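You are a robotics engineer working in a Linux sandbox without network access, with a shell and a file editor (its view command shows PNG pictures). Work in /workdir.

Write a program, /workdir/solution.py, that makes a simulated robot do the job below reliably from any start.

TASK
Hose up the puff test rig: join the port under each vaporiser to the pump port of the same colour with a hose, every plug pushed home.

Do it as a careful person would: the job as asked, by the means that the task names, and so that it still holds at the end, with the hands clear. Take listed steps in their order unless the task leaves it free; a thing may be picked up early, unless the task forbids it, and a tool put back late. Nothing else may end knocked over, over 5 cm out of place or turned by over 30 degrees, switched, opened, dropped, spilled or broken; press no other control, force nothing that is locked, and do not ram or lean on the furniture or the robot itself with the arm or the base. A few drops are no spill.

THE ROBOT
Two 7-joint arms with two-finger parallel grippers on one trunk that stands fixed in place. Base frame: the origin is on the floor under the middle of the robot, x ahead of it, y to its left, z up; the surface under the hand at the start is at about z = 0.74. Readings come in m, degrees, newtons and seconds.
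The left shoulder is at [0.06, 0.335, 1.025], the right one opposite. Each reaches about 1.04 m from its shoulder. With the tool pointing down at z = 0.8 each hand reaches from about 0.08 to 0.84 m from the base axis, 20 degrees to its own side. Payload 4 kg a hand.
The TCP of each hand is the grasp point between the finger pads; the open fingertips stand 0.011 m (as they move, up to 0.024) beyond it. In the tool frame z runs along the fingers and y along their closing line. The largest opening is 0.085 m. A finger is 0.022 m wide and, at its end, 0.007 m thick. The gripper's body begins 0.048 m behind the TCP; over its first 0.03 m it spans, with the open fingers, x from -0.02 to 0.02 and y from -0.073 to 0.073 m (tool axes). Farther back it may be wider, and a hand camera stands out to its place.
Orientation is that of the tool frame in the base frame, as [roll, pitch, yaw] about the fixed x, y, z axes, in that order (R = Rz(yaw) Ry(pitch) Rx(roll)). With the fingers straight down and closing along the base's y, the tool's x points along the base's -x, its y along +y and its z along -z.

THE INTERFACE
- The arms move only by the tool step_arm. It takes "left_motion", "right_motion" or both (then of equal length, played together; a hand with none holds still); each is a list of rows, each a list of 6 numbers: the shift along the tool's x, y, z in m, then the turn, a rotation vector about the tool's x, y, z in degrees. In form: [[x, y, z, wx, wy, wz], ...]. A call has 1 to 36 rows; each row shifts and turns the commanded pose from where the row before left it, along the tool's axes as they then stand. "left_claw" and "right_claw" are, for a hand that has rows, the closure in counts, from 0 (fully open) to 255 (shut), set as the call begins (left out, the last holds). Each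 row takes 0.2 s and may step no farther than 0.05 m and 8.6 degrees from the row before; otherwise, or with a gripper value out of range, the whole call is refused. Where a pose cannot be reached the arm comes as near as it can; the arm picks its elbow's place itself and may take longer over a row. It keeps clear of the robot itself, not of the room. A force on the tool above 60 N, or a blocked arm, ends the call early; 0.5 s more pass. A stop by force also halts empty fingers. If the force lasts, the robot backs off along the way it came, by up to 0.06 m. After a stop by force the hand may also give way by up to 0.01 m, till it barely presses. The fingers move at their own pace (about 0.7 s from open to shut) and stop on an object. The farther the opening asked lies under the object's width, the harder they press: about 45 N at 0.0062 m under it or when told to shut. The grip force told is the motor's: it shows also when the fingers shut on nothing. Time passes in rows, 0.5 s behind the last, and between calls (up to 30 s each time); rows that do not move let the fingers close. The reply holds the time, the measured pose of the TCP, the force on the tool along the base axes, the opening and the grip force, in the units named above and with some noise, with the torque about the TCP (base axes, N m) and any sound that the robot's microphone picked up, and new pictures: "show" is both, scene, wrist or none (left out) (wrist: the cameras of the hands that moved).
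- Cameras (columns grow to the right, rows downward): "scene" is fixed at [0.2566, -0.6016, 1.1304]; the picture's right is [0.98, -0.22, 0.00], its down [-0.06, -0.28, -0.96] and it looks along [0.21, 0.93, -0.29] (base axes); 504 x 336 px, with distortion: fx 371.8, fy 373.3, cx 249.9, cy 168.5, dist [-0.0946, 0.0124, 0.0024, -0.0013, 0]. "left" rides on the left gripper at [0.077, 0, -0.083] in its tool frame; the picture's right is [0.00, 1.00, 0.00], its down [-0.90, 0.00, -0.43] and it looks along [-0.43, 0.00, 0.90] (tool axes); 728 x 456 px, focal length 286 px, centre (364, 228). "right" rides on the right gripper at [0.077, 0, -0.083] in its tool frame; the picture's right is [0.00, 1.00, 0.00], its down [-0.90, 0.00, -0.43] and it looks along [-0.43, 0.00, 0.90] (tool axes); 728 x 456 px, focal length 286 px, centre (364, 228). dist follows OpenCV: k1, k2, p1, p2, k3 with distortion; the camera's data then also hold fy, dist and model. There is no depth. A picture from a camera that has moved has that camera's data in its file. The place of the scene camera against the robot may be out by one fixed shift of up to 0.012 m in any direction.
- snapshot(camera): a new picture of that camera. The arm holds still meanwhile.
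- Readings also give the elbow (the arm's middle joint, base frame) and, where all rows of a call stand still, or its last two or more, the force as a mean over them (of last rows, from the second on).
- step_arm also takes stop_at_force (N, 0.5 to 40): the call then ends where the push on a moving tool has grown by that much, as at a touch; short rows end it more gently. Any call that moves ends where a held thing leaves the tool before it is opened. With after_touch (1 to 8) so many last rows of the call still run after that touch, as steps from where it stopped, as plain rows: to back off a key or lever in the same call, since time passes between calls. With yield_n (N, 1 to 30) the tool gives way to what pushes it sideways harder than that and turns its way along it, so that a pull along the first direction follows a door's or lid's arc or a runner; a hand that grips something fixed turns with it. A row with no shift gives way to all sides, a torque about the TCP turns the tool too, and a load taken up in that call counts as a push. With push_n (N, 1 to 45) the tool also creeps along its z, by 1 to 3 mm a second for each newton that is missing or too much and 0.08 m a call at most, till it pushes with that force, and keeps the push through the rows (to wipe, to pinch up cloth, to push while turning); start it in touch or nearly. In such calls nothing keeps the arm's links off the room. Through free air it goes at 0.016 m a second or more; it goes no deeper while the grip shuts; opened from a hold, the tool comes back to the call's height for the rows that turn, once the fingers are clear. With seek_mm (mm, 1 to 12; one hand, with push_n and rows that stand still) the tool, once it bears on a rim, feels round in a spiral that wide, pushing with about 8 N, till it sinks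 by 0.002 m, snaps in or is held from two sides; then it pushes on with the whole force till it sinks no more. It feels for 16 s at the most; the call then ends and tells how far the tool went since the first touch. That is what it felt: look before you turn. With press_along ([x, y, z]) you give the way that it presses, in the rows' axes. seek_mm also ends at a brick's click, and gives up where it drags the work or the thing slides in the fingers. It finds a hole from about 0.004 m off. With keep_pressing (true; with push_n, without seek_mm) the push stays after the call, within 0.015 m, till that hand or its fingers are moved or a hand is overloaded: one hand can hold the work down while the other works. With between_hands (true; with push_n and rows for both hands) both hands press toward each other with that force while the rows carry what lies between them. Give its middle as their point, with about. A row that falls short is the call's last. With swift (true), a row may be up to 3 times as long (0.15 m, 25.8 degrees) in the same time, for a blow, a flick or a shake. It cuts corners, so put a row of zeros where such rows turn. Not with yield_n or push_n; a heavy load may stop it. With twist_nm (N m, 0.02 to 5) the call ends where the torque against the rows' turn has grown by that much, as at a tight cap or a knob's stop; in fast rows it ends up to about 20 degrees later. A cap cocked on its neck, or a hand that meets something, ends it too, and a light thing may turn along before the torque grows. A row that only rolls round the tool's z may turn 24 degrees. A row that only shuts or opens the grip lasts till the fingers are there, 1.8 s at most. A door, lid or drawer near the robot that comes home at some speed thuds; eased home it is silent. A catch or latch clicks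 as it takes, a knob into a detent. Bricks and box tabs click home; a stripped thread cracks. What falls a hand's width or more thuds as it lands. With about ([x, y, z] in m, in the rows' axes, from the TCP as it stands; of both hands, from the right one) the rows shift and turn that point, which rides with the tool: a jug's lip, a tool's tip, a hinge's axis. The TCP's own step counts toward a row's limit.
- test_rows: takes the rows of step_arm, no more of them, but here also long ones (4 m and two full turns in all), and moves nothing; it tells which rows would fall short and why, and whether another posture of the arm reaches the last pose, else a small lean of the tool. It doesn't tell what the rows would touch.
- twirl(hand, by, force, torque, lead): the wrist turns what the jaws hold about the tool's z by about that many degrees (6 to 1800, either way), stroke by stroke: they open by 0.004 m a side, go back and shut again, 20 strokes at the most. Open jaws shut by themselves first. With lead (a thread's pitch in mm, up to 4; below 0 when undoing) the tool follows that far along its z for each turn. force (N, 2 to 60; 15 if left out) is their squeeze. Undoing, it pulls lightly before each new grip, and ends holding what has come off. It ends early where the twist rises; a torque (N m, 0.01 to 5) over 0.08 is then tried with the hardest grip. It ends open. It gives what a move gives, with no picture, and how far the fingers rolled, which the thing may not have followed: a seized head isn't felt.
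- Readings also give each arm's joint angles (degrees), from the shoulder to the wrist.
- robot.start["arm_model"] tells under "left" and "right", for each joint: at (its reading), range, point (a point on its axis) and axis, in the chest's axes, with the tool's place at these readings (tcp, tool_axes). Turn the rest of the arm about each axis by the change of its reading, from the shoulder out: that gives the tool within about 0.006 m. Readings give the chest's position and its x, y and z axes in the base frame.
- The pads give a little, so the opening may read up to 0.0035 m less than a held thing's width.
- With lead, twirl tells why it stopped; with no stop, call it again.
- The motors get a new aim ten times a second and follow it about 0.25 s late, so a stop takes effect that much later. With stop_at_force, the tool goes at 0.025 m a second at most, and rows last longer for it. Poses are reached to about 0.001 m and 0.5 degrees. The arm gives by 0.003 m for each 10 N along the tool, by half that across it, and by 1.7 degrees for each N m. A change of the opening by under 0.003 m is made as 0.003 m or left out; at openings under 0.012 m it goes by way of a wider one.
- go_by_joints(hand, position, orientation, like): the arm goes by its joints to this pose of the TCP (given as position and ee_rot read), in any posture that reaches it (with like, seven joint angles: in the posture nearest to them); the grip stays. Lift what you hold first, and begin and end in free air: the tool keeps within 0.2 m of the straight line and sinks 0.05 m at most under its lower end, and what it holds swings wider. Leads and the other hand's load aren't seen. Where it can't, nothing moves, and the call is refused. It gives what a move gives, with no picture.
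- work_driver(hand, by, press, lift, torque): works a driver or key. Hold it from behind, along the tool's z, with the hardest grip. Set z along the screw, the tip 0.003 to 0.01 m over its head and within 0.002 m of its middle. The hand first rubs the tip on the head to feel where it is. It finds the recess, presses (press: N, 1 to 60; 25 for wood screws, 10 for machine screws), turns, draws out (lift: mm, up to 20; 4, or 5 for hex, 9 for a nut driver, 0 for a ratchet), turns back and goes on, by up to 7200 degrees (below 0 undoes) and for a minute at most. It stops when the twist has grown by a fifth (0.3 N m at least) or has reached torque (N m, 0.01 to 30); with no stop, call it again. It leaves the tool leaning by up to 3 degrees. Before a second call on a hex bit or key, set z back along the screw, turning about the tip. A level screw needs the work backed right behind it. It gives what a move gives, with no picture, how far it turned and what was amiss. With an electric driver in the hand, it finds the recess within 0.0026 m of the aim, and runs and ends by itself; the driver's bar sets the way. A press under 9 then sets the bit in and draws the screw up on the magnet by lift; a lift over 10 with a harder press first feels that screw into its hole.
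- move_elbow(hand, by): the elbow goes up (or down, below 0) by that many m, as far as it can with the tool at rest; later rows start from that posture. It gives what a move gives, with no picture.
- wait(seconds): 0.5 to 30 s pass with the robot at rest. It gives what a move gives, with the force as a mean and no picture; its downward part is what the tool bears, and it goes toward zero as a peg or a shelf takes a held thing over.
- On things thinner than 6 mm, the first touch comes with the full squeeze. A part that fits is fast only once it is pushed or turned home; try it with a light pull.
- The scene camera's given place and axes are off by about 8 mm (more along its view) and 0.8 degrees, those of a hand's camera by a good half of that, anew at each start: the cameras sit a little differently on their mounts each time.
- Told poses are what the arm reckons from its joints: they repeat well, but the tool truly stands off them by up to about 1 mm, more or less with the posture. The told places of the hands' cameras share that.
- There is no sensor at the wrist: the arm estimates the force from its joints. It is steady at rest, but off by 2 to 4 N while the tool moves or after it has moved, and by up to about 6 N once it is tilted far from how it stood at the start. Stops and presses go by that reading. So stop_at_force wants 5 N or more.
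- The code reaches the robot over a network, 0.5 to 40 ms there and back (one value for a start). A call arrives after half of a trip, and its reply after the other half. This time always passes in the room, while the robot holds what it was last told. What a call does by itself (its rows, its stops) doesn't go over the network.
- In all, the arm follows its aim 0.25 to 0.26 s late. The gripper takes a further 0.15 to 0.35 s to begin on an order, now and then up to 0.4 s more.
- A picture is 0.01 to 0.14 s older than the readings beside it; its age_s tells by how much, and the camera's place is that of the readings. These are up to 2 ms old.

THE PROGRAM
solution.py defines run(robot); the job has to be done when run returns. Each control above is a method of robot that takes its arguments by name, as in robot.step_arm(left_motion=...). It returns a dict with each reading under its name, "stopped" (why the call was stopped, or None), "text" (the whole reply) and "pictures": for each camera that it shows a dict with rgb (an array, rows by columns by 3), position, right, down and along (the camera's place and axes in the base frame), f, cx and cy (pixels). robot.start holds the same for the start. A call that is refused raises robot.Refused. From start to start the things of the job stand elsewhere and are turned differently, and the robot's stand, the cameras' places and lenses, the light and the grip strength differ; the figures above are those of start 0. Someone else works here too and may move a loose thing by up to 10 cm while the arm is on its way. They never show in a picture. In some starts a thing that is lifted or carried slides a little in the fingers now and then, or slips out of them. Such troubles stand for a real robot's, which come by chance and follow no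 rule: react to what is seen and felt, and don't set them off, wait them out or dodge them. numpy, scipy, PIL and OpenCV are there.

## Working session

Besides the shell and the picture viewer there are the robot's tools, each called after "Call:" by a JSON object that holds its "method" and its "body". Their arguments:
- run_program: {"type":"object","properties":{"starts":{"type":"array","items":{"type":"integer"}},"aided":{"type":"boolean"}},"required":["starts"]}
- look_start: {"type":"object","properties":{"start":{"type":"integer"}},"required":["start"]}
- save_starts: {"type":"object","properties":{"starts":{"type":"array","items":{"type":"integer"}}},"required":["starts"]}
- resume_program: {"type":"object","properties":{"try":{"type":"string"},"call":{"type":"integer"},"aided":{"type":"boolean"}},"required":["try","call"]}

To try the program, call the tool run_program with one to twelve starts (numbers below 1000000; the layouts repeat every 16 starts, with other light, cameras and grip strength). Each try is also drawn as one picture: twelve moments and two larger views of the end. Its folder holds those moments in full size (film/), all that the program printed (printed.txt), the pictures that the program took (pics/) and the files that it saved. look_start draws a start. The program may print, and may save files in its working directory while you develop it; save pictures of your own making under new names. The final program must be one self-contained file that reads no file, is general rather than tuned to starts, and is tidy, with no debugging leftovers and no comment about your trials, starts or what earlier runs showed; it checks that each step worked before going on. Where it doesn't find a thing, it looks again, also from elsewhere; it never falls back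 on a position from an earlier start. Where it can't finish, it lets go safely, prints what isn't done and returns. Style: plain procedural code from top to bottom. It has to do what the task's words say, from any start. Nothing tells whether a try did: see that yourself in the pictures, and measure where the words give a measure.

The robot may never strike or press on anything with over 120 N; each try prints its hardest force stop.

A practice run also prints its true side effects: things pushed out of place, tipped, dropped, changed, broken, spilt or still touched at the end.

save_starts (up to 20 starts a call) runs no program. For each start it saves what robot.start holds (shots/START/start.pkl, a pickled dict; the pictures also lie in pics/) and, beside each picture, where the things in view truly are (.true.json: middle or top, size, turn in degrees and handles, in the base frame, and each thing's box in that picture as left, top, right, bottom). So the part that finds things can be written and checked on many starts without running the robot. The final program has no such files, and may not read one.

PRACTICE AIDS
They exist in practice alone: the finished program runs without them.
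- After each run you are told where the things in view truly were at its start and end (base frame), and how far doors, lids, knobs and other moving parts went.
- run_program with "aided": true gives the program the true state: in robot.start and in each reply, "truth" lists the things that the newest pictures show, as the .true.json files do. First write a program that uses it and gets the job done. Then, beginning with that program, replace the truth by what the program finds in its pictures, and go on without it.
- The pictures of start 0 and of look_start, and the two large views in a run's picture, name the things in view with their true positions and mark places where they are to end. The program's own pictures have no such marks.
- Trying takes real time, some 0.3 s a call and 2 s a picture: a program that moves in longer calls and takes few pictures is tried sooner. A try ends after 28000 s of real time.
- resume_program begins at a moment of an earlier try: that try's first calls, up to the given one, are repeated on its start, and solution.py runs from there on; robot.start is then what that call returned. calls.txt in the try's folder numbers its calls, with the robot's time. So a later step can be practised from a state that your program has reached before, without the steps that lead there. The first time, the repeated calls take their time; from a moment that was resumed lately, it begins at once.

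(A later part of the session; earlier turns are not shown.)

```bash
cd /workdir && sed -n 330,690p sol.py
```

```text
    usual = np.median(flat[known > 0]) if known.any() else 128.0
    small = cv2.resize(np.where(known & (flat > 0.5 * usual), flat, usual), None, fx=0.25, fy=0.25, interpolation=cv2.INTER_NEAREST)
    ground = cv2.GaussianBlur(cv2.medianBlur(small.astype(np.uint8), 15).astype(np.float32), (0, 0), 2)
    ground = cv2.resize(ground, flat.shape[::-1]) + 1
    light = np.where(known, np.maximum(cv2.GaussianBlur(flat, (0, 0), 0.8) / ground - 1, -0.1), 0).astype(np.float32)
    smooth = cv2.GaussianBlur(cam['rgb'].astype(np.float32), (0, 0), 0.7)
    warm = (smooth[..., :2].mean(2) - smooth[..., 2]) / (smooth.mean(2) + 20)
    return {'origin': origin, 'light': light, 'ground': ground, 'known': known, 'cam': cam, 'grey': smooth.mean(2), 'warm': warm}


def plug_likeness(view, x, y, yaw, gap):
    """How well the outline, the two brass ends and the warm white body of a plug that lies there show in the picture."""
    cam, along, across = view['cam'], heading(yaw), heading(yaw + 90)
    centre = np.array([x, y, TABLE + FLATS / 2])
    section = [(-CORNERS / 2, 0), (-CORNERS / 4, FLATS / 2), (CORNERS / 4, FLATS / 2), (CORNERS / 2, 0)]
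    corners = np.array([centre + s * BODY / 2 * along + t * across + z * UP for s in (-1, 1) for t, z in section])
    hull = cv2.convexHull(project(cam, corners).astype(np.float32))[:, 0].astype(float)
    sides = np.roll(hull, -1, 0) - hull
    lengths = np.linalg.norm(sides, axis=1) + 1e-9
    out = gap * (sides / lengths[:, None]) @ [[0, -1], [1, 0]]
    points = hull[:, None] + sides[:, None] * np.linspace(0.1, 0.9, 7)[:, None]
    step = sample(view['grey'], points - out[:, None]) - sample(view['grey'], points + out[:, None])
    outline = np.tanh(step / map_value(view, 'ground', centre) / 0.3).mean(1) @ lengths / lengths.sum()
    spots = centre + np.outer([-20, -18, -16, -8, -4, 0, 4, 8, 16, 18, 20], 0.001 * along)
    spots[3:8] += UP * 0.004
    widths = np.outer([6, 6, 6, 10, 10, 10, 10, 10, 6, 6, 6], 0.001 * across)
    warm = [sample(view['warm'], project(cam, spots + k * widths)) for k in (-0.3, 0, 0.3, -1, 1)]
    warm = np.mean(warm[:3], 0) - np.mean(warm[3:], 0)
    return 0.5 * outline + 0.3 * np.tanh(np.r_[warm[:3], warm[8:]] / 0.1).mean() + 0.2 * np.tanh(warm[3:8] / 0.06).mean()


def fit_plug(view, xy, yaw):
    """The plug that fits the picture best near a first guess; its yaw points away from its hose."""
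    scale = view['cam']['f'] / np.linalg.norm(view['cam']['at'] - [*xy, TABLE])
    place, unit = np.array([*xy, yaw]), np.array([0.0015, 0.0015, 5])
    for gap in (max(2.0, 0.002 * scale), 1.3):
        best = minimize(lambda change: -plug_likeness(view, *(place + change * unit), gap), np.zeros(3), method='Nelder-Mead',
                        options={'initial_simplex': np.vstack([np.zeros(3), np.eye(3)]), 'xatol': 0.07, 'fatol': 0.01})
        place = place + best.x * unit
    centre, yaw = np.array([*place[:2], TABLE + FLATS / 2]), place[2]
    tails = np.array([(BODY / 2 + FERRULE) * heading(yaw) + np.outer(np.linspace(0.003, 0.02, 8), heading(yaw + bend)) for bend in range(-16, 17, 8)])
    ahead, behind = (map_value(view, 'light', centre + side * tails).clip(0, 0.3).mean(1).max() for side in (1, -1))
    return {'at': centre, 'yaw': (yaw + (0 if ahead > behind else 180)) % 360 - 180, 'score': -best.fun}


def find_plugs(view):
    white = cv2.resize(np.clip(view['light'] / 0.2, 0, 1), None, fx=0.5, fy=0.5, interpolation=cv2.INTER_AREA)
    yy, xx = np.mgrid[-11:12, -11:12] * 2 * PIXEL
    yaws, fits = np.arange(0, 180, 15.0), []
    for c, s, _ in heading(yaws):
        along, across = np.abs(xx * c + yy * s), np.abs(yy * c - xx * s)
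        body = (along < BODY / 2) & (across < FLATS / 2)
        around = (along < BODY / 2 + 0.008) & (across < 0.013) & ((across > 0.009) | ((along > BODY / 2 + 0.003) & (across > 0.004)))
        fits.append(cv2.filter2D(white, -1, (body / body.sum() - 0.7 * around / around.sum()).astype(np.float32)))
    best, turn = np.max(fits, 0), np.argmax(fits, 0)
    peaks = np.argwhere((best > 0.5) & (best == cv2.dilate(best, np.ones((7, 7)))))
    plugs = [fit_plug(view, view['origin'] + (2 * np.array([j, i]) + 0.5) * PIXEL, yaws[turn[i, j]])
             for i, j in sorted(peaks, key=lambda peak: -best[tuple(peak)])[:25]]
    return [plug for plug in plugs if plug['score'] > 0.5]


def plugged_in(cell, cam, plug):
    """Whether what looks like a plug on the table is one that sits in a port, or something behind the rig's face."""
    seen = on_level(cam, project(cam, plug['at']), TABLE + PORT_HEIGHT)
    seats = [cell['rows'][hand]['ports'][port] - 0.014 * AHEAD for hand, port in cell['filled']]
    return near(seen, seats, 0.016) or plug['at'][0] > cell['middle'][0] + 0.05


def ridge_map(views, divide):
    """One map of the thin light lines on the table, from each hand's view on its own side of y = divide."""
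    left, right = views['left'], views['right']
    ys = left['origin'][1] + np.arange(left['light'].shape[0])[:, None] * PIXEL
    share = np.clip(0.5 + (ys - divide) / 0.02, 0.001, 0.999)
    a, b = share * left['known'], (1 - share) * right['known']
    light = ((a * left['light'] + b * right['light']) / (a + b + 1e-9)).astype(np.float32)
    ridge = cv2.GaussianBlur(light, (0, 0), 1.0) - 0.7 * cv2.GaussianBlur(light, (0, 0), 4.0)
    return {'origin': left['origin'], 'ridge': np.clip(ridge / (0.35 * np.percentile(light, 98.5) + 0.02), 0, 1.2)}


def trace_hose(table, plug, plugs):
    """Follows the hose from a plug; gives, for each other plug that it may end at, the cost and the path."""
    step, bends, rear = 0.005, np.array([-15, -9, -4, 0, 4, 9, 15.0]), BODY / 2 + FERRULE
    spots = np.array([plug['at'] - rear * heading(plug['yaw'])])
    yaws, costs, paths = np.array([plug['yaw'] + 180]), np.zeros(1), spots[:, None]
    ends = {}
    for length in np.arange(step, 1.07 * HOSE, step):
        yaws = (yaws[:, None] + bends).ravel()
        parent = np.repeat(np.arange(len(spots)), len(bends))
        spots = spots[parent] + step * heading(yaws)
        seen = (map_value(table, 'ridge', spots) + map_value(table, 'ridge', spots - step / 2 * heading(yaws))) / 2
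        costs = (costs[:, None] + (bends / 15) ** 2).ravel() + 2 * np.clip(1 - seen, 0, 1) ** 2
        order = np.argsort(costs)
        bins = np.column_stack([spots[order, :2] / 0.003, yaws[order] / 8]).round()
        keep = order[np.sort(np.unique(bins @ [1e6, 1e3, 1], return_index=True)[1])[:250]]
        spots, yaws, costs = spots[keep], yaws[keep], costs[keep]
        paths = np.concatenate([paths[parent[keep]], spots[:, None]], 1)
        for k, other in enumerate(plugs):
            if other is not plug and length > 0.9 * HOSE:
                miss = np.linalg.norm(spots - other['at'] + rear * heading(other['yaw']), axis=1)
                total = costs + (miss / 0.003) ** 2 + (angle_gap(yaws, other['yaw']) / 12) ** 2 + ((length - HOSE) / 0.006) ** 2
                if total.min() < ends.get(k, (np.inf,))[0]:
                    ends[k] = total.min(), paths[total.argmin()]
    return ends


def pair_up(costs, free, alone=40):
    """The cheapest way to pair the plugs, as its cost and the pairs; a plug may stay alone at a price."""
    if len(free) < 2:
        return alone * len(free), []
    first, rest = free[0], free[1:]
    total, pairs = pair_up(costs, rest)
    best = total + alone, pairs
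    for other in rest:
        if costs[first, other] < 2 * alone:
            total, pairs = pair_up(costs, [k for k in rest if k != other])
            best = min(best, (total + costs[first, other], pairs + [(first, other)]))
    return best


def hose_points(table, plugs):
    """The points of the table that are covered by hose."""
    points = table['origin'] + np.argwhere(table['ridge'] > 0.65)[:, ::-1] * PIXEL
    for plug, (height, width) in product(plugs, [(0.004, 0.0085), (0.009, 0.0085), (FLATS, 0.006)]):
        shown = plug['at'] + (plug['at'] - plug['eye']) * (height - 0.004) / (plug['eye'][2] - TABLE)
        points = points[(np.abs(in_frame(points, shown, plug['yaw'])) > (0.026, width)).any(1)]
    return points


def read_table(cell, divide):
    """The loose plugs in the newest pictures, which of them share a hose, and where hoses lie. A port seen empty is noted as such."""
    views = {hand: top_view(cell, hand_camera(cell, hand), cell['middle'] - 0.16 * AHEAD, np.array([0.2, 0.42])) for hand in SIDE}
    for hand, view in views.items():
        bores = [port['pixel'] for port in find_ports(view['cam'])]
        for port, pixel in enumerate(project(view['cam'], cell['rows'][hand]['ports'])):
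            if near(pixel, bores, 6):
                dbg_if((hand, port) in cell['filled'], 'NOTE port empty', hand, port)
                cell['filled'].pop((hand, port), None)
    plugs = []
    for hand, view in views.items():
        for plug in find_plugs(view):
            own_side = SIDE[hand] * (plug['at'][1] - divide) > -0.005
            if own_side and not plugged_in(cell, view['cam'], plug) and not near(plug['at'], [other['at'] for other in plugs], 0.011):
                plugs.append({**plug, 'eye': view['cam']['at'], 'hose': None})
    table = ridge_map(views, divide)
    traces = [trace_hose(table, plug, plugs) for plug in plugs]
    costs = np.full((len(plugs), len(plugs)), np.inf)
    for i, trace in enumerate(traces):
        for k, (cost, _) in trace.items():
            if not any(near(plugs[i]['at'], pair, 0.012) and near(plugs[k]['at'], pair, 0.012) for pair in cell['strangers']):
                costs[i, k] = cost
    hoses = []
    for i, k in pair_up(np.minimum(costs, costs.T), list(range(len(plugs))))[1]:
        plugs[i]['hose'] = plugs[k]['hose'] = (traces[i][k] if costs[i, k] <= costs[k, i] else traces[k][i])[1]
        hoses.append(dict(zip(SIDE, sorted((plugs[i], plugs[k]), key=lambda plug: -plug['at'][1]))))
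    dbg('plugs', *['%.0f,%.0f,%.0f(%.2f)' % (*(1000 * p['at'][:2]), p['yaw'], p['score']) for p in plugs], 'pairs', [(i, k, round(min(costs[i, k], costs[k, i]))) for i, k in pair_up(np.minimum(costs, costs.T), list(range(len(plugs))))[1]])
    return {'plugs': plugs, 'hoses': hoses, 'litter': hose_points(table, plugs)}


def look_over(cell, first):
    """Looks down on the table, from one place after another till all that is not plugged in is accounted for; gives the best look."""
    places = [(0.104, 0, 0.23, -8), (0.14, 0.055, 0.22, 0), (0.14, -0.055, 0.22, 0), (0.07, 0.02, 0.27, -14)]
    looks = []
    for back, aside, height, lean in np.roll(places, -first, axis=0):
        x, y = cell['middle'][:2] + [-back, aside]
        go(cell, {hand: ([x, y + side * 0.13, TABLE + height], (0, lean, 0)) for hand, side in SIDE.items()}, show='wrist', **claws(SIDE, ASTRIDE))
        scene = read_table(cell, y)
        missing = abs(10 - len(cell['filled']) - len(scene['plugs'])) + abs(len(unstarted(cell)) - len(scene['hoses']))
        looks.append((missing, scene))
        if not missing:
            break
    return min(looks, key=lambda look: look[0])[1]


# Where the fingers can go

def litter_besides(scene, *plugs):
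    """The points of the table that are covered by hoses and plugs, but for these plugs and their hose."""
    own = [plug['at'][:2] - np.outer(np.linspace(0, 0.035, 8), heading(plug['yaw'])[:2]) for plug in plugs]
    own += [plug['hose'][:, :2] for plug in plugs if plug['hose'] is not None]
    points = scene['litter'][KDTree(np.vstack(own)).query(scene['litter'])[0] > 0.006]
    shape = np.array([(a, b) for a in np.arange(-0.021, 0.0245, 0.0015) for b in np.linspace(-1, 1, 7) * (0.007 if abs(a) < 0.0125 else 0.0035)])
    others = [other for other in scene['plugs'] if all(other is not plug for plug in plugs)]
    return np.vstack([points] + [other['at'][:2] + in_frame(shape, np.zeros(2), -other['yaw']) for other in others])


def gripper_shell(opening):
    """Points on the outside of a gripper and its camera, in the tool's axes."""
    zs = np.array([-0.16, -0.079, -0.078, -0.0665, -0.0275, -0.0135, FINGER])
    xs = np.array([0.048, 0.048, 0.02, 0.02, 0.019, 0.011, 0.011])
    ys = np.array([0.048, 0.048, 0.062, 0.062, 0.034, 0.008, 0.007]) + opening * np.array([0, 0, 0.1, 0.1, 0.4, 0.5, 0.5])
    rim = np.array([(a, b) for a in np.linspace(-1, 1, 5) for b in np.linspace(-1, 1, 9) if max(abs(a), abs(b)) == 1])
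    rings = [(rim * (np.interp(z, zs, xs), np.interp(z, zs, ys)), z) for z in np.r_[zs, np.arange(-0.15, 0.02, 0.008)]]
    rings.append((rim * (0.025, 0.045) + (0.08, 0), -0.075))
    return np.vstack([np.column_stack([ring, np.full(len(rim), z)]) for ring, z in rings])


SHELLS = {opening: gripper_shell(opening) for opening in (0, ASTRIDE)}


def clear_of_rig(cell, pose, margin, opening):
    points = pose[0] + SHELLS[opening] @ tool_axes(*pose[1]).T
    plugs = [(cell['rows'][hand]['ports'][port], np.eye(3), np.array([-0.05, -0.007, -0.007]), np.array([0, 0.007, 0.007]))
             for hand, port in cell['filled']]
    for centre, axes, low, high in cell['boxes'] + plugs:
        local = (points - centre) @ axes
        if ((local > low - margin) & (local < high + margin)).all(1).any():
            return False
    return True


def under_hoses(cell, point):
    """Whether a point lies where the plugged hoses run through the air."""
    ys = [cell['rows'][hand]['ports'][port, 1] for hand, port in cell['filled']]
    return bool(ys) and point[0] > cell['middle'][0] - 0.12 and min(ys) - 0.015 < point[1] < max(ys) + 0.015


def grasp_pose(plug, height):
    """The pose in which the fingers stand astride the rear of a plug with their ends that far over the table."""
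    ends = plug['at'] - SET_BACK * heading(plug['yaw'])
    ends[2] = TABLE + height + 0.011 * np.sin(np.radians(LEAN))
    return ends - FINGER * tool_axes(plug['yaw'], LEAN)[:, 2], (plug['yaw'], LEAN, 0)


def in_the_way(litter, plug, spare):
    """How much lies where the fingers have to come down."""
    along, across = in_frame(litter, plug['at'], plug['yaw']).T
    return np.sum((along > -0.02 - spare) & (along < 0.006 + spare) & (np.abs(across) < 0.0155 + spare))


def graspable(cell, litter, hand, plug, spare=0.0):
    return (-20 < SIDE[hand] * reachable_yaw(hand, plug['yaw']) < 290 and not near(plug['at'], cell['awkward'], 0.007 + spare)
            and in_the_way(litter, plug, spare) < 6 and clear_of_rig(cell, grasp_pose(plug, 0), 0.003 + 2 * spare, ASTRIDE))


def pushing_pose(cell, scene, litter, hand, plug, way):
    """The most upright pose of the shut fingers beside a plug from which they can push it that way; they stay above any hose there."""
    others = [other['at'] for other in scene['plugs'] if other is not plug]
    yaws = SIDE[hand] * np.arange((SIDE[hand] * plug['yaw'] + 20) % 90 - 20, 250, 90)
    for tilt, gap, back, yaw in product((0, 8, 16, 24), (0.005, 0.002), (0.015, 0.004), yaws):
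        upright = tool_axes(yaw)
        half = upright @ (np.round(way @ upright) * [0.011, 0.007, 0])
        corner = plug['at'] - back * heading(plug['yaw']) - (CORNERS / 2 + gap + tilt * 0.00006) * way
        over_hose = (np.abs(in_frame(litter, corner - half, yaw)) < (0.013, 0.009)).all(1).any()
        corner[2] = TABLE + (0.0055 if over_hose else 0.0015)
        tipped = Rot.from_rotvec(tilt * np.cross(UP, way), degrees=True).as_matrix()
        pose = corner - tipped @ (half - FINGER * UP), angles_of(hand, tipped @ upright)
        if not near(corner - half, others, 0.018) and clear_of_rig(cell, pose, 0.002, 0):
            return pose
    return None


def plan_push(cell, scene, litter, hand, plug):
    """The easiest push to the side that frees a plug for the fingers: its effort, the fingers' pose and their shift."""
    plans = [(np.inf, None, None)]
    for bearing in (plug['yaw'] + 90, plug['yaw'] - 90):
        way = heading(bearing)
        pose = pushing_pose(cell, scene, litter, hand, plug, way)
        along, across = in_frame(litter, plug['at'], bearing).T
        for reach in np.arange(0.008, 0.1, 0.004) if pose else []:
            moved = {**plug, 'at': plug['at'] + reach * way}
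            x, y, _ = moved['at'] - cell['middle']
            on_table = x > -0.26 and abs(y) < max(0.28, abs(plug['at'][1] - cell['middle'][1]) + 0.01)
            if on_table and graspable(cell, litter[:0], hand, moved, 0.004):
                swept = np.sum((along > 0) & (along < reach + 0.007) & (np.abs(across) < 0.02))
                effort = reach + 0.1 * (swept > 20) + 0.1 * min(1, in_the_way(litter, moved, 0.004) / 20)
                plans.append((effort, pose, (reach + 0.005) * way))
    return min(plans, key=lambda plan: plan[0])


def free_places(litter, wishes):
    """The hands' wished places, shifted together to where plugs can best be laid down, tips outward, and taken up again."""
    options = []
    for x, y in product(np.arange(-0.03, 0.096, 0.005), np.linspace(-0.03, 0.03, 5)):
        places = {hand: {'at': wish + [x, y, 0], 'yaw': SIDE[hand] * 90.0} for hand, wish in wishes.items()}
        crowd = sum(in_the_way(litter, place, 0.006) + 0.2 * in_the_way(litter, place, 0.025) for place in places.values())
        options.append((crowd + 200 * np.hypot(x, y), places))
    return min(options, key=lambda option: option[0])[1]


def free_lane(cell, litter):
    """Places for the two ends of a hose that is to lie straight along the front of the table."""
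    middle = np.array([cell['middle'][0] - 0.215, cell['middle'][1], TABLE + FLATS / 2])
    return free_places(litter, {hand: middle + [0, side * 0.2, 0] for hand, side in SIDE.items()})


# Handling the hoses; held gives for each hand where the centre of its plug sits in the tool

def centre_of(cell, hand, held):
    position, axes = pose_of(cell, hand)
    return position + axes @ held[hand]


def push_aside(cell, hand, pose, shift):
    """Sets the shut fingers down beside a plug and pushes it along the table."""
    position, angles = pose
    go(cell, {hand: (position + 0.16 * UP, angles), **stand_by(cell, [hand])}, still=0, **claws([hand], 0))
    go(cell, {hand: (position + 0.08 * UP, angles)}, step=0.03)
    touched = go(cell, {hand: pose}, step=0.005, stop_at_force=6)['stopped']
    dbg('NOTE push aside', hand, (1000 * shift).round(), 'tilt %.0f' % np.hypot(*angles[1:]), 'height %.1f' % (1000 * height_of(cell, hand)), 'over %.1f' % (1000 * (pose_of(cell, hand)[0][2] - position[2])))
    if pose_of(cell, hand)[0][2] < position[2] + 0.005:
        nudge(cell, {hand: shift + (0.001 * UP if touched else 0)}, step=0.005, still=1, stop_at_force=12)
        nudge(cell, {hand: -0.002 * shift / np.linalg.norm(shift)}, still=0)
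    rise(cell, [hand])


def look_closely(cell, hand, plug):
    """The plug as the hand's camera sees it from just above, or None if it no longer lies there."""
    seen = fit_plug(top_view(cell, hand_camera(cell, hand), plug['at'], np.array([0.06, 0.06])), plug['at'][:2], plug['yaw'])
    turn = (seen['yaw'] - plug['yaw'] + 90) % 180 - 90
    along, across = in_frame(seen['at'][None], plug['at'], plug['yaw'])[0]
    dbg('refit', hand, 'along %.1f across %.1f turn %.1f score %.2f' % (1000 * along, 1000 * across, turn, seen['score']))
    if seen['score'] < 0.45 or abs(along) > 0.009 or abs(across) > 0.007 or abs(turn) > 15:
        return None
    return {**plug, 'at': seen['at'] - (along + 0.0015) / 2 * heading(plug['yaw']), 'yaw': plug['yaw'] + 0.7 * turn}


def pick(cell, plugs):
    """Takes a plug with each of the hands; gives how they are held, or None with the hands up and empty."""
    go(cell, {**{hand: grasp_pose(plug, 0.16) for hand, plug in plugs.items()}, **stand_by(cell, plugs)}, still=0, **claws(plugs, ASTRIDE))
    go(cell, {hand: grasp_pose(plug, 0.06) for hand, plug in plugs.items()}, step=0.03, show='wrist')
    seen = {hand: look_closely(cell, hand, plug) for hand, plug in plugs.items()}
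    failed = [hand for hand in plugs if seen[hand] is None]
    if not failed:
        go(cell, {hand: grasp_pose(plug, 0.02) for hand, plug in seen.items()}, step=0.005, stop_at_force=8)
        for hand, plug in seen.items():
            go(cell, {hand: grasp_pose(plug, -0.006)}, step=0.004, still=0, stop_at_force=6)
        failed = [hand for hand in plugs if height_of(cell, hand) > 0.003]
    if not failed:
        nudge(cell, {hand: 0.0005 * UP for hand in plugs}, still=0)
        grip(cell, plugs, 0)
        failed = [hand for hand in plugs if not holds(cell, hand)]
    if failed:
        dbg('PICK FAILED', failed)
        cell['awkward'] += [plugs[hand]['at'] for hand in failed]
        grip(cell, plugs, ASTRIDE)
        rise(cell, plugs)
        return None
    poses = {hand: pose_of(cell, hand) for hand in plugs}
    return {hand: axes.T @ (seen[hand]['at'] - position) * [1, 0, 1] for hand, (position, axes) in poses.items()}


def carry(cell, held, places, **options):
    """Takes held plugs to their places, each a centre and a yaw; tells whether they are still held."""
    goals = {hand: (centre - tool_axes(yaw, LEAN) @ held[hand], (yaw, LEAN, 0)) for hand, (centre, yaw) in places.items()}
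    go(cell, goals, **{'step': 0.025, 'still': 0, **options})
    return all(holds(cell, hand) for hand in places)


def put_down(cell, places):
    """Lays what the hands hold on the table at these places, lets go and lifts the hands clear."""
    if any(not near(pose_of(cell, hand)[0], [place['at']], 0.04) for hand, place in places.items()):
        rise(cell, places, 0.09)
        go(cell, {hand: grasp_pose(place, 0.09) for hand, place in places.items()}, step=0.025, still=0)
    dbg('PUT DOWN', list(places))
    go(cell, {hand: grasp_pose(place, 0.03) for hand, place in places.items()}, step=0.025, still=0)
    for hand, place in places.items():
        go(cell, {hand: grasp_pose(place, 0.002)}, step=0.005, still=0, stop_at_force=6)
    grip(cell, places, ASTRIDE)
    rise(cell, places)
```

```bash
cd /workdir && sed -n 690,1035p sol.py; cat drops.py; cat dev.py | head -80
```

```text
def lay_out(cell, held, lane):
    """Draws a hose out by the one held end till it hangs free, and lays it straight along a lane; tells whether that went well."""
    (hand,), middle = held, cell['middle']
    side = SIDE[hand]
    go(cell, stand_by(cell, held, 0.45), still=0)
    position, axes = pose_of(cell, hand)
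    hanging = side * 90, -40, 0
    for pose in [(position + 0.03 * UP, angles_of(hand, axes)), (middle + [-0.3, side * 0.3, 0.06], (side * 120, LEAN, 0)),
                 (middle + [-0.27, side * 0.1, SPAN], hanging)]:
        if go(cell, {hand: pose}, step=0.025, still=0, stop_at_force=10)['stopped'] or not holds(cell, hand):
            dbg('NOTE lay out broke off')
            return False
    go(cell, {hand: (lane[OTHER[hand]]['at'] + [0, side * 0.04, SPAN + 0.02], hanging)}, step=0.015, still=10)
    dbg_picture(cell)
    return carry(cell, held, {hand: (lane[hand]['at'] + 0.03 * UP, side * 90)}, step=0.015)


def take_other_end(cell, litter, held, plugs):
    """Lays out a hose that is held by one end and takes the other end too; gives how they are held, or None with the hands empty."""
    (hand,), lane = held, free_lane(cell, litter)
    other = OTHER[hand]
    if not lay_out(cell, held, lane):
        put_down(cell, {hand: plugs[hand]})
        return None
    go(cell, {hand: grasp_pose(lane[hand], 0.03), other: grasp_pose(lane[other], 0.16)}, show='wrist', **claws([other], ASTRIDE))
    scene = read_table(cell, lane[hand]['at'][1])
    ends = [end for end in scene['plugs'] if near(end['at'], [lane[other]['at']], 0.07)]
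    dbg('NOTE other end', [((1000 * (end['at'] - lane[other]['at'])[:2]).round().tolist(), round(end['yaw']), round(end['score'], 2)) for end in ends])
    end = min(ends, key=lambda end: np.linalg.norm(end['at'] - lane[other]['at']), default=None)
    taken = end and graspable(cell, litter_besides(scene, end), other, end) and pick(cell, {other: end})
    if not taken:
        put_down(cell, {hand: lane[hand]})
        return None
    plugs.update({hand: lane[hand], other: end})
    return {**held, **taken}


def stretch(cell, held, plugs):
    """Draws a hose that is held by both ends from under the plugged hoses; tells whether it came free and a gentle pull shows it to be one hose."""
    middle = (plugs['left']['at'] + plugs['right']['at']) / 2
    lifted = {hand: (plug['at'] + 0.025 * UP + 0.012 * (middle - plug['at']), plug['yaw']) for hand, plug in plugs.items()}
    middle[0] = min(middle[0], cell['middle'][0] - (0.21 if cell['filled'] else 0.1))
    straight = {hand: (middle + [0, side * (SPAN / 2 - 0.009), 0.032], side * 90) for hand, side in SIDE.items()}
    if not (carry(cell, held, lifted, step=0.01) and carry(cell, held, straight, step=0.015, still=2, stop_at_force=12)):
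        return False
    dbg_if(cell['now']['stopped'], 'NOTE snagged')
    if not cell['now']['stopped']:
        if nudge(cell, {hand: np.array([0, side * 0.025, 0]) for hand, side in SIDE.items()}, step=0.004, still=0, stop_at_force=6)['stopped']:
            dbg('span', round(np.linalg.norm(centre_of(cell, 'left', held) - centre_of(cell, 'right', held)), 4))
            return carry(cell, held, {hand: (centre_of(cell, hand, held) + [0, -side * 0.025, 0.06], side * 90) for hand, side in SIDE.items()})
        dbg('NOTE strangers')
        cell['strangers'].append([plug['at'] for plug in plugs.values()])
    carry(cell, held, lifted)
    return False


def drop_job(cell, litter, held, plugs, job, keep=False):
    """Frees the hands when a hose could not be plugged in, so that it lies well for the next try.

    With keep, a hand whose hose has dropped from the other one holds on, and its hold is given.
    """
    grip(cell, held, 0)
    idle = [hand for hand in held if (hand, job[hand]) in cell['filled'] or cell['now'][hand + '_grip_width'] < 0.003]
    busy = {hand: centre for hand, centre in held.items() if hand not in idle}
    dbg('NOTE drop job', 'idle', idle)
    if idle:
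        grip(cell, idle, ASTRIDE + 0.002)
        rise(cell, idle)
        go(cell, stand_by(cell, busy), still=0)
    places = free_lane(cell, litter)
    if all(near(centre_of(cell, hand, held), [plugs[hand]['at']], 0.04) for hand in busy):
        places = plugs
    elif job not in unstarted(cell):
        (hand,) = busy
        places = free_places(litter, {hand: cell['rows'][OTHER[hand]]['ports'][job[OTHER[hand]]] + [-0.2, SIDE[hand] * 0.28, 0]})
    elif keep and idle:
        return busy
    if busy:
        put_down(cell, {hand: places[hand] for hand in busy})
    return None


# Plugging in

def before_port(cell, hand, port, gap, over=0.0):
    """The place of a plug whose tip stands that far off a port."""
    row = cell['rows'][hand]
    bore = np.array([*row['ports'][port, :2], TABLE + PORT_HEIGHT])
    return bore - (gap + TIP + BODY / 2) * heading(row['yaw']) + over * UP, row['yaw']


def depth_in(cell, hand, port, held):
    centre, yaw = before_port(cell, hand, port, 0)
    return (centre_of(cell, hand, held) - centre) @ heading(yaw)


def correct_aim(cell, hand, port, held):
    """Corrects a port's place by how far its bore shows off the middle of the gap between the fingers."""
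    cam, row = hand_camera(cell, hand), cell['rows'][hand]
    offsets, across = np.arange(-0.014, 0.014, 0.0002), heading(row['yaw'] + 90)
    lines = row['ports'][port] + np.outer(offsets, across) + np.outer([0.0005, 0.0012, 0.002], UP)[:, None]
    hsv = cv2.cvtColor(cam['rgb'].astype(np.float32) / 255, cv2.COLOR_RGB2HSV)
    colour = sample(hsv[..., 1] * hsv[..., 2] * np.cos(np.radians(hsv[..., 0] - row['hues'][port])), project(cam, lines)).mean(0)
    edges = offsets[np.flatnonzero(np.diff(colour > 0.5 * np.percentile(colour, 85)))]
    dbg_if(len(edges) != 4, 'NOTE no aim', hand, len(edges))
    if len(edges) == 4:
        centre = centre_of(cell, hand, held)
        parallax = 0.21 * (cam['at'] - centre) @ across
        miss = edges @ [0.5, -0.5, -0.5, 0.5] + parallax
        dbg('AIM', hand, '%.1f' % (1000 * miss))
        row['ports'][port] += np.clip((centre - row['ports'][port]) @ across - miss, -0.004, 0.004) * across


def press(cell, hand, point, force, twist=False, **options):
    """Pushes a point of the tool toward the rig while the hand gives way to the sides; tells whether a plug snapped in."""
    along = pose_of(cell, hand)[1].T @ heading(cell['rows'][hand]['yaw'])
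    turns = [0, 0, 0] + [3, 3, -3, -3, -3, -3, 3, 3] * (2 if twist else 0)
    rows = {hand: [np.r_[0, 0, 0, turn * along] for turn in turns]}
    return 'snap' in play(cell, rows, push_n=force, press_along=along.tolist(), about=point.tolist(), **(options or {'yield_n': 3}))['text']


def set_tip(cell, hand, port, held, over=0.0, seek=0):
    """Sets a held plug's tip against the rig with a light push, feeling round if asked; gives how deep it got, and whether it snapped in."""
    carry(cell, held, {hand: before_port(cell, hand, port, 0.005, over)}, still=2)
    carry(cell, held, {hand: before_port(cell, hand, port, -0.012, over)}, step=0.003, stop_at_force=8)
    if not holds(cell, hand):
        return 0.0, False
    dbg_first = depth_in(cell, hand, port, held)
    snapped = bool(seek) and press(cell, hand, held[hand], 9, seek_mm=seek)
    snapped = press(cell, hand, held[hand], 14, yield_n=1) or snapped
    depth = depth_in(cell, hand, port, held)
    dbg('FACE' if over else 'START', hand, seek, 'depth %.1f' % (1000 * depth), 'first %.1f' % (1000 * dbg_first), snapped)
    return depth, press(cell, hand, held[hand], 2) or snapped


def start_plug(cell, hand, port, held):
    """Gets a held plug's tip into its bore, where it goes deeper than on the face above it; tells whether it did."""
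    on_face, snapped = set_tip(cell, hand, port, held, over=0.009)
    for seek in (0, 4, 8):
        depth = on_face
        if not snapped and holds(cell, hand):
            nudge(cell, {hand: -0.004 * AHEAD}, still=0)
            depth, snapped = set_tip(cell, hand, port, held, seek=seek)
        if snapped:
            cell['filled'][hand, port] = 'home'
        if snapped or (depth > on_face + 0.002 and holds(cell, hand)):
            return True
    return False


def push_home(cell, hand, port, held):
    """Twists and pushes a plug that is held in its bore, harder and harder, till it snaps in or slides in the fingers."""
    start = depth_in(cell, hand, port, held)
    for force in (20, 24):
        snapped = press(cell, hand, held[hand] - [0, 0, 0.003], force, twist=True)
        dbg('PUSH', hand, force, 'depth %.1f' % (1000 * depth_in(cell, hand, port, held)), snapped, 'lean %.0f' % angles_of(hand, pose_of(cell, hand)[1])[1])
        if snapped or not holds(cell, hand) or depth_in(cell, hand, port, held) > start + TIP:
            break
    cell['filled'][hand, port] = 'home' if press(cell, hand, held[hand], 2) or snapped else 'short'


def shove_pose(cell, hand, port, over=0.0):
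    rear, yaw = before_port(cell, hand, port, BODY / 2 + 0.001, over)
    return rear - tool_axes(yaw, 2) @ EDGE, (yaw, 2, 0)


def shove_home(cell, hand, port):
    """Pushes a plug that stands in its bore home by its rear face, with a finger on each side of the hose."""
    go(cell, {hand: shove_pose(cell, hand, port)}, step=0.005, stop_at_force=12)
    grip(cell, [hand], 0.009)
    touched = nudge(cell, {hand: (TIP + 0.007) * heading(cell['rows'][hand]['yaw'])}, step=0.003, still=0, stop_at_force=6)['stopped']
    for force in (20, 24, 28, 32, 38, 44) if touched else ():
        snapped = press(cell, hand, EDGE, force, twist=True)
        dbg('PUSH shove', hand, force, 'depth %.1f' % (1000 * (depth_in(cell, hand, port, {hand: EDGE}) + BODY / 2)), snapped)
        if snapped or depth_in(cell, hand, port, {hand: EDGE}) + BODY / 2 > TIP + 0.007:
            break
    if touched and (press(cell, hand, EDGE, 2) or snapped):
        cell['filled'][hand, port] = 'home'
    grip(cell, [hand], ASTRIDE + 0.002)


def plug_in(cell, held, job):
    """Brings the held plugs to their ports, pushes them home and lets go; tells whether they went into the bores."""
    for gap, over, options in [(0.05, 0.06, {}), (0.016, 0.03, {}), (0.008, 0, {'step': 0.01, 'still': 2, 'show': 'wrist'})]:
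        if not carry(cell, held, {hand: before_port(cell, hand, job[hand], gap, over) for hand in held}, **options):
            return False
    for hand in held:
        dbg_plug(cell, hand, held)
        correct_aim(cell, hand, job[hand], held)
    if not all(start_plug(cell, hand, job[hand], held) for hand in held):
        nudge(cell, {hand: (0 if (hand, job[hand]) in cell['filled'] else -0.025) * AHEAD for hand in held}, step=0.005, still=0)
        return False
    for hand in held:
        if (hand, job[hand]) not in cell['filled']:
            push_home(cell, hand, job[hand], held)
    grip(cell, held, ASTRIDE + 0.002)
    for hand in held:
        if cell['filled'][hand, job[hand]] == 'short':
            shove_home(cell, hand, job[hand])
    nudge(cell, {hand: np.array([-0.004, 0, 0.04]) for hand in held}, step=0.02, still=0)
    rise(cell, held)
    return True


# The steps of the job; a job gives for each hand the number of the port in its row that one hose is to join

def unstarted(cell):
    return [job for job in cell['jobs'] if not any(port in cell['filled'] for port in job.items())]


def fit_hose(cell, scene, plugs, job):
    """Takes a loose hose by both ends, or first by the one that the fingers can get at, and plugs it in."""
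    litter, plugs = litter_besides(scene, *plugs.values()), dict(plugs)
    held = pick(cell, plugs)
    for keep in (True, True, False):
        if held and len(held) == 1:
            held = take_other_end(cell, litter, held, plugs)
        if not held or (stretch(cell, held, plugs) and plug_in(cell, held, job)):
            return
        held = drop_job(cell, litter, held, plugs, job, keep)


def fit_end(cell, scene, hand, plug, job):
    """Takes a loose plug, makes sure by a gentle pull that its hose comes from the job's other port, and plugs it in."""
    held = pick(cell, {hand: plug})
    if held is None:
        return
    anchor, yaw = before_port(cell, OTHER[hand], job[OTHER[hand]], -TIP)[0], SIDE[hand] * 125
    for place in [(plug['at'] + 0.07 * UP, plug['yaw']), (anchor + 0.3 * heading(yaw) + 0.03 * UP, yaw)]:
        carry(cell, held, {hand: place}, stop_at_force=10)
    taut = nudge(cell, {hand: (SPAN - 0.28) * heading(yaw)}, step=0.005, still=0, stop_at_force=6)['stopped']
    span = np.linalg.norm(centre_of(cell, hand, held) - anchor)
    dbg('NOTE end span', round(span, 4), bool(taut))
    nudge(cell, {hand: -0.05 * heading(yaw)}, step=0.025, still=0)
    if not (taut and abs(span - SPAN + 0.01) < 0.02):
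        put_down(cell, {hand: plug})
    elif not plug_in(cell, held, job):
        drop_job(cell, litter_besides(scene, plug), held, {hand: plug}, job)


def push_again(cell, hand, port):
    go(cell, {hand: shove_pose(cell, hand, port, 0.12), **stand_by(cell, [hand])}, still=0, **claws([hand], ASTRIDE + 0.002))
    go(cell, {hand: shove_pose(cell, hand, port, 0.03)}, step=0.025)
    shove_home(cell, hand, port)
    rise(cell, [hand])


def lies_ready(cell, plugs):
    """Whether a hose lies stretched out with a plug on each hand's side, tips outward."""
    outward = [angle_gap(plug['yaw'], SIDE[hand] * 90) < 70 and SIDE[hand] * (plug['at'][1] - cell['middle'][1]) > 0 for hand, plug in plugs.items()]
    return outward == [True, True] and plugs['left']['at'][1] - plugs['right']['at'][1] > 0.75 * SPAN


def choices(cell, scene):
    """All that could be done next, each as a cost, the spot that it concerns, and the step with its arguments.

    Hoses near the rig come first, since plugged hoses will cover them; work among the plugged hoses comes last.
    """
    fresh = unstarted(cell)
    halves = [(hand, job) for job in cell['jobs'] if job not in fresh for hand in SIDE if (hand, job[hand]) not in cell['filled']]
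    for (hand, port), state in cell['filled'].items():
        if state == 'short':
            yield 0.05, cell['rows'][hand]['ports'][port], push_again, (hand, port)
    groups = [(0.1, hose) for hose in scene['hoses'] if fresh]
    for plug in scene['plugs']:
        if plug['hose'] is None and halves:
            groups.append((0.09, {halves[0][0]: plug}))
        elif plug['hose'] is None and fresh:
            groups.append((0.3, {'left' if plug['at'][1] > cell['middle'][1] else 'right': plug}))
    for cost, plugs in groups:
        cost += 0.01 * (cell['middle'][0] - max(plug['at'][0] for plug in plugs.values()))
        litter = {hand: litter_besides(scene, plug) for hand, plug in plugs.items()}
        bother = {hand: 0.3 * under_hoses(cell, plug['at']) + 0.01 * (in_the_way(litter[hand], plug, 0.002) > 6) for hand, plug in plugs.items()}
        free = [hand for hand, plug in plugs.items() if graspable(cell, litter[hand], hand, plug)]
        if len(free) == 2 and lies_ready(cell, plugs):
            yield cost + sum(bother.values()), plugs['left']['at'], fit_hose, (scene, plugs, fresh[0])
        for hand, plug in plugs.items():
            if hand not in free:
                effort, pose, shift = plan_push(cell, scene, litter[hand], hand, plug)
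                if pose:
                    among_hoses = 0.02 * graspable(cell, litter[hand][:0], hand, plug)
                    yield cost + bother[hand] + among_hoses + max(0, effort - 0.1) * (1 if free else 0.001), plug['at'], push_aside, (hand, pose, shift)
            elif len(plugs) == 1 and halves:
                yield cost + bother[hand], plug['at'], fit_end, (scene, hand, plug, halves[0][1])
            else:
                yield cost + bother[hand] + 0.13, plug['at'], fit_hose, (scene, {hand: plug}, fresh[0])


def next_step(cell, scene):
    """Does the cheapest thing that can be done; what has been tried at a spot costs more each time. Tells whether there was any."""
    ranked = []
    for cost, spot, step, arguments in choices(cell, scene):
        tries = sum(step is earlier and near(spot, [place], 0.012) for earlier, place in cell['tried'])
        if tries < 4:
            ranked.append((cost + 0.06 * tries, spot, step, arguments))
    if ranked:
        cost, spot, step, arguments = min(ranked, key=lambda choice: choice[0])
        dbg_cell(cell)
        dbg('option', step.__name__ + ('1' if step is fit_hose and len(arguments[1]) == 1 else ''), round(cost, 3), (1000 * spot[:2]).round())
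        cell['tried'].append((step, spot.copy()))
        step(cell, *arguments)
    return bool(ranked)


def colour_jobs(cell):
    """Pairs the ports of the two rows by colour, the innermost first."""
    left, right = cell['rows']['left'], cell['rows']['right']
    pairs = zip(*linear_sum_assignment(angle_gap(left['hues'][:, None], right['hues'])))
    return sorted(({'left': int(i), 'right': int(k)} for i, k in pairs), key=lambda job: max(job['left'], 4 - job['right']))


def hose_up(cell):
    """Looks and does the next step, till two looks in a row from different places leave nothing to do."""
    idle = 0
    for _ in range(60):
        idle = 0 if next_step(cell, look_over(cell, idle)) else idle + 1
        if idle == (2 if list(cell['filled'].values()) == ['home'] * 10 else 4):
            break


def let_go(cell):
    """Lays down whatever the hands still hold and lifts them clear."""
    nudge(cell, {hand: -0.02 * AHEAD for hand in SIDE}, step=0.005, stop_at_force=10)
    places = {hand: place for hand, place in free_lane(cell, np.empty((0, 2))).items() if holds(cell, hand)}
    if places:
        put_down(cell, places)
    rise(cell, SIDE)


def run(robot):
    cell = {'robot': robot, 'now': robot.start, 'filled': {}, 'awkward': [], 'strangers': [], 'tried': []}
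    if not ready_posture(cell):
        print('Not done: the arms did not reach their working posture, so no hose is fitted.')
        return
    if not find_rig(cell):
        print('Not done: the two rows of ports were not found, so no hose is fitted.')
        return
    cell['jobs'] = colour_jobs(cell)
    try:
        hose_up(cell)
    except robot.Refused as refusal:
        print('A move was refused:', refusal)
        let_go(cell)
    undone = [f'port {port + 1} of the {hand} row' for hand in SIDE for port in range(5) if cell['filled'].get((hand, port)) != 'home']
    print('Not done: no plug has snapped home in ' + ', '.join(undone) + '.' if undone else 'Done: all ten plugs snapped home.')
PLAN = {1: (0, ['left']), 3: (2, ['right']), 5: ('started', ['right']), 7: (0, ['left', 'right']), 9: (1, ['left'])}
COUNT = {'plug_in': 0, 'carry': 99}
real_plug_in, real_carry, real_start = plug_in, carry, start_plug
def let_fall(cell, hands):
    dbg('NOTE TEST DROP', hands)
    grip(cell, hands, 0.03); grip(cell, hands, 0); grip(cell, hands, 0)
def plug_in(cell, held, job):
    COUNT['plug_in'] += 1; COUNT['carry'] = 0
    return real_plug_in(cell, held, job)
def carry(cell, held, places, **options):
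    ok = real_carry(cell, held, places, **options)
    when, hands = PLAN.get(COUNT['plug_in'], (None, None)); COUNT['carry'] += 1
    if when == COUNT['carry'] - 1:
        let_fall(cell, [h for h in hands if h in held] or list(held)); return False
    return ok
def start_plug(cell, hand, port, held):
    when, hands = PLAN.get(COUNT['plug_in'], (None, None))
    if when == 'started' and hand in hands: let_fall(cell, hands)
    return real_start(cell, hand, port, held)
import pickle, time
LOG = []; CELLS = {}
def dbg(*a):
    with open('dbg.txt', 'a') as f: print(*a, file=f)
def dbg_if(c, *a):
    if c: dbg(*a)
def dbg_cell(cell):
    import copy
    CELLS[len(LOG)] = copy.deepcopy({k: v for k, v in cell.items() if k not in ('robot', 'now', 'tried')})
def dbg_picture(cell):
    play(cell, {'left': [], 'right': []}, still=1, show='both')
def dbg_plug(cell, h, held):
    now = cell['now']; T = now.get('truth') or []; T = T['things'] if isinstance(T, dict) else T
    p = centre_of(cell, h, held); T = [t for t in T if t['name'] == 'hose plug']
    if T:
        t = min(T, key=lambda t: np.linalg.norm(p - t['centre'])); dbg('INHAND', h, (1000 * (t['centre'] - p - [0.0015, 0, 0])).round(1), t['tilt'], now[h + '_grip_width'])
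class Spy:
    def __init__(s, robot):
        s.robot = robot; s.start = robot.start; s.Refused = robot.Refused
    def __getattr__(s, name):
        def call(**kw):
            import sys
            f = sys._getframe(1); tag = []
            while f and len(tag) < 5 and f.f_code.co_name != 'run':
                if f.f_code.co_name not in ('go', 'nudge', 'play', 'grip', '<dictcomp>', '<listcomp>'): tag.append(f.f_code.co_name)
                f = f.f_back
            tag = tag[0] if tag else 'run'
            try: r = getattr(s.robot, name)(**kw)
            except Exception as e:
                dbg('REFUSED', tag, name, e); raise
            LOG.append((tag, r))
            hands = [h for h in ('left', 'right') if h + '_motion' in kw or kw.get('hand') == h] or ['left', 'right']
            for h in hands:
                if h + '_position' in r:
                    dbg(len(LOG), tag, h[0], *r[h + '_position'], '|', *r[h + '_ee_rot'], 'F', *r.get(h + '_mean force', r[h + '_wrist_force']), 'w', r[h + '_grip_width'], 't', r['time_s'], (r["stopped"] or "")[11:50])
            extra = [l for l in r['text'].split('\n') if not l.startswith(('left_', 'right_', 'chest', 'time_s', 'left joints', 'right joints', 'pictures', 'stopped', 'stops so far'))]
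            if extra: dbg('    ', extra)
            return r
        return call
def dev_run(main, robot):
    try: main(Spy(robot))
    finally: pickle.dump(LOG, open('log.pkl', 'wb')); pickle.dump(CELLS, open('cells.pkl', 'wb'))
```

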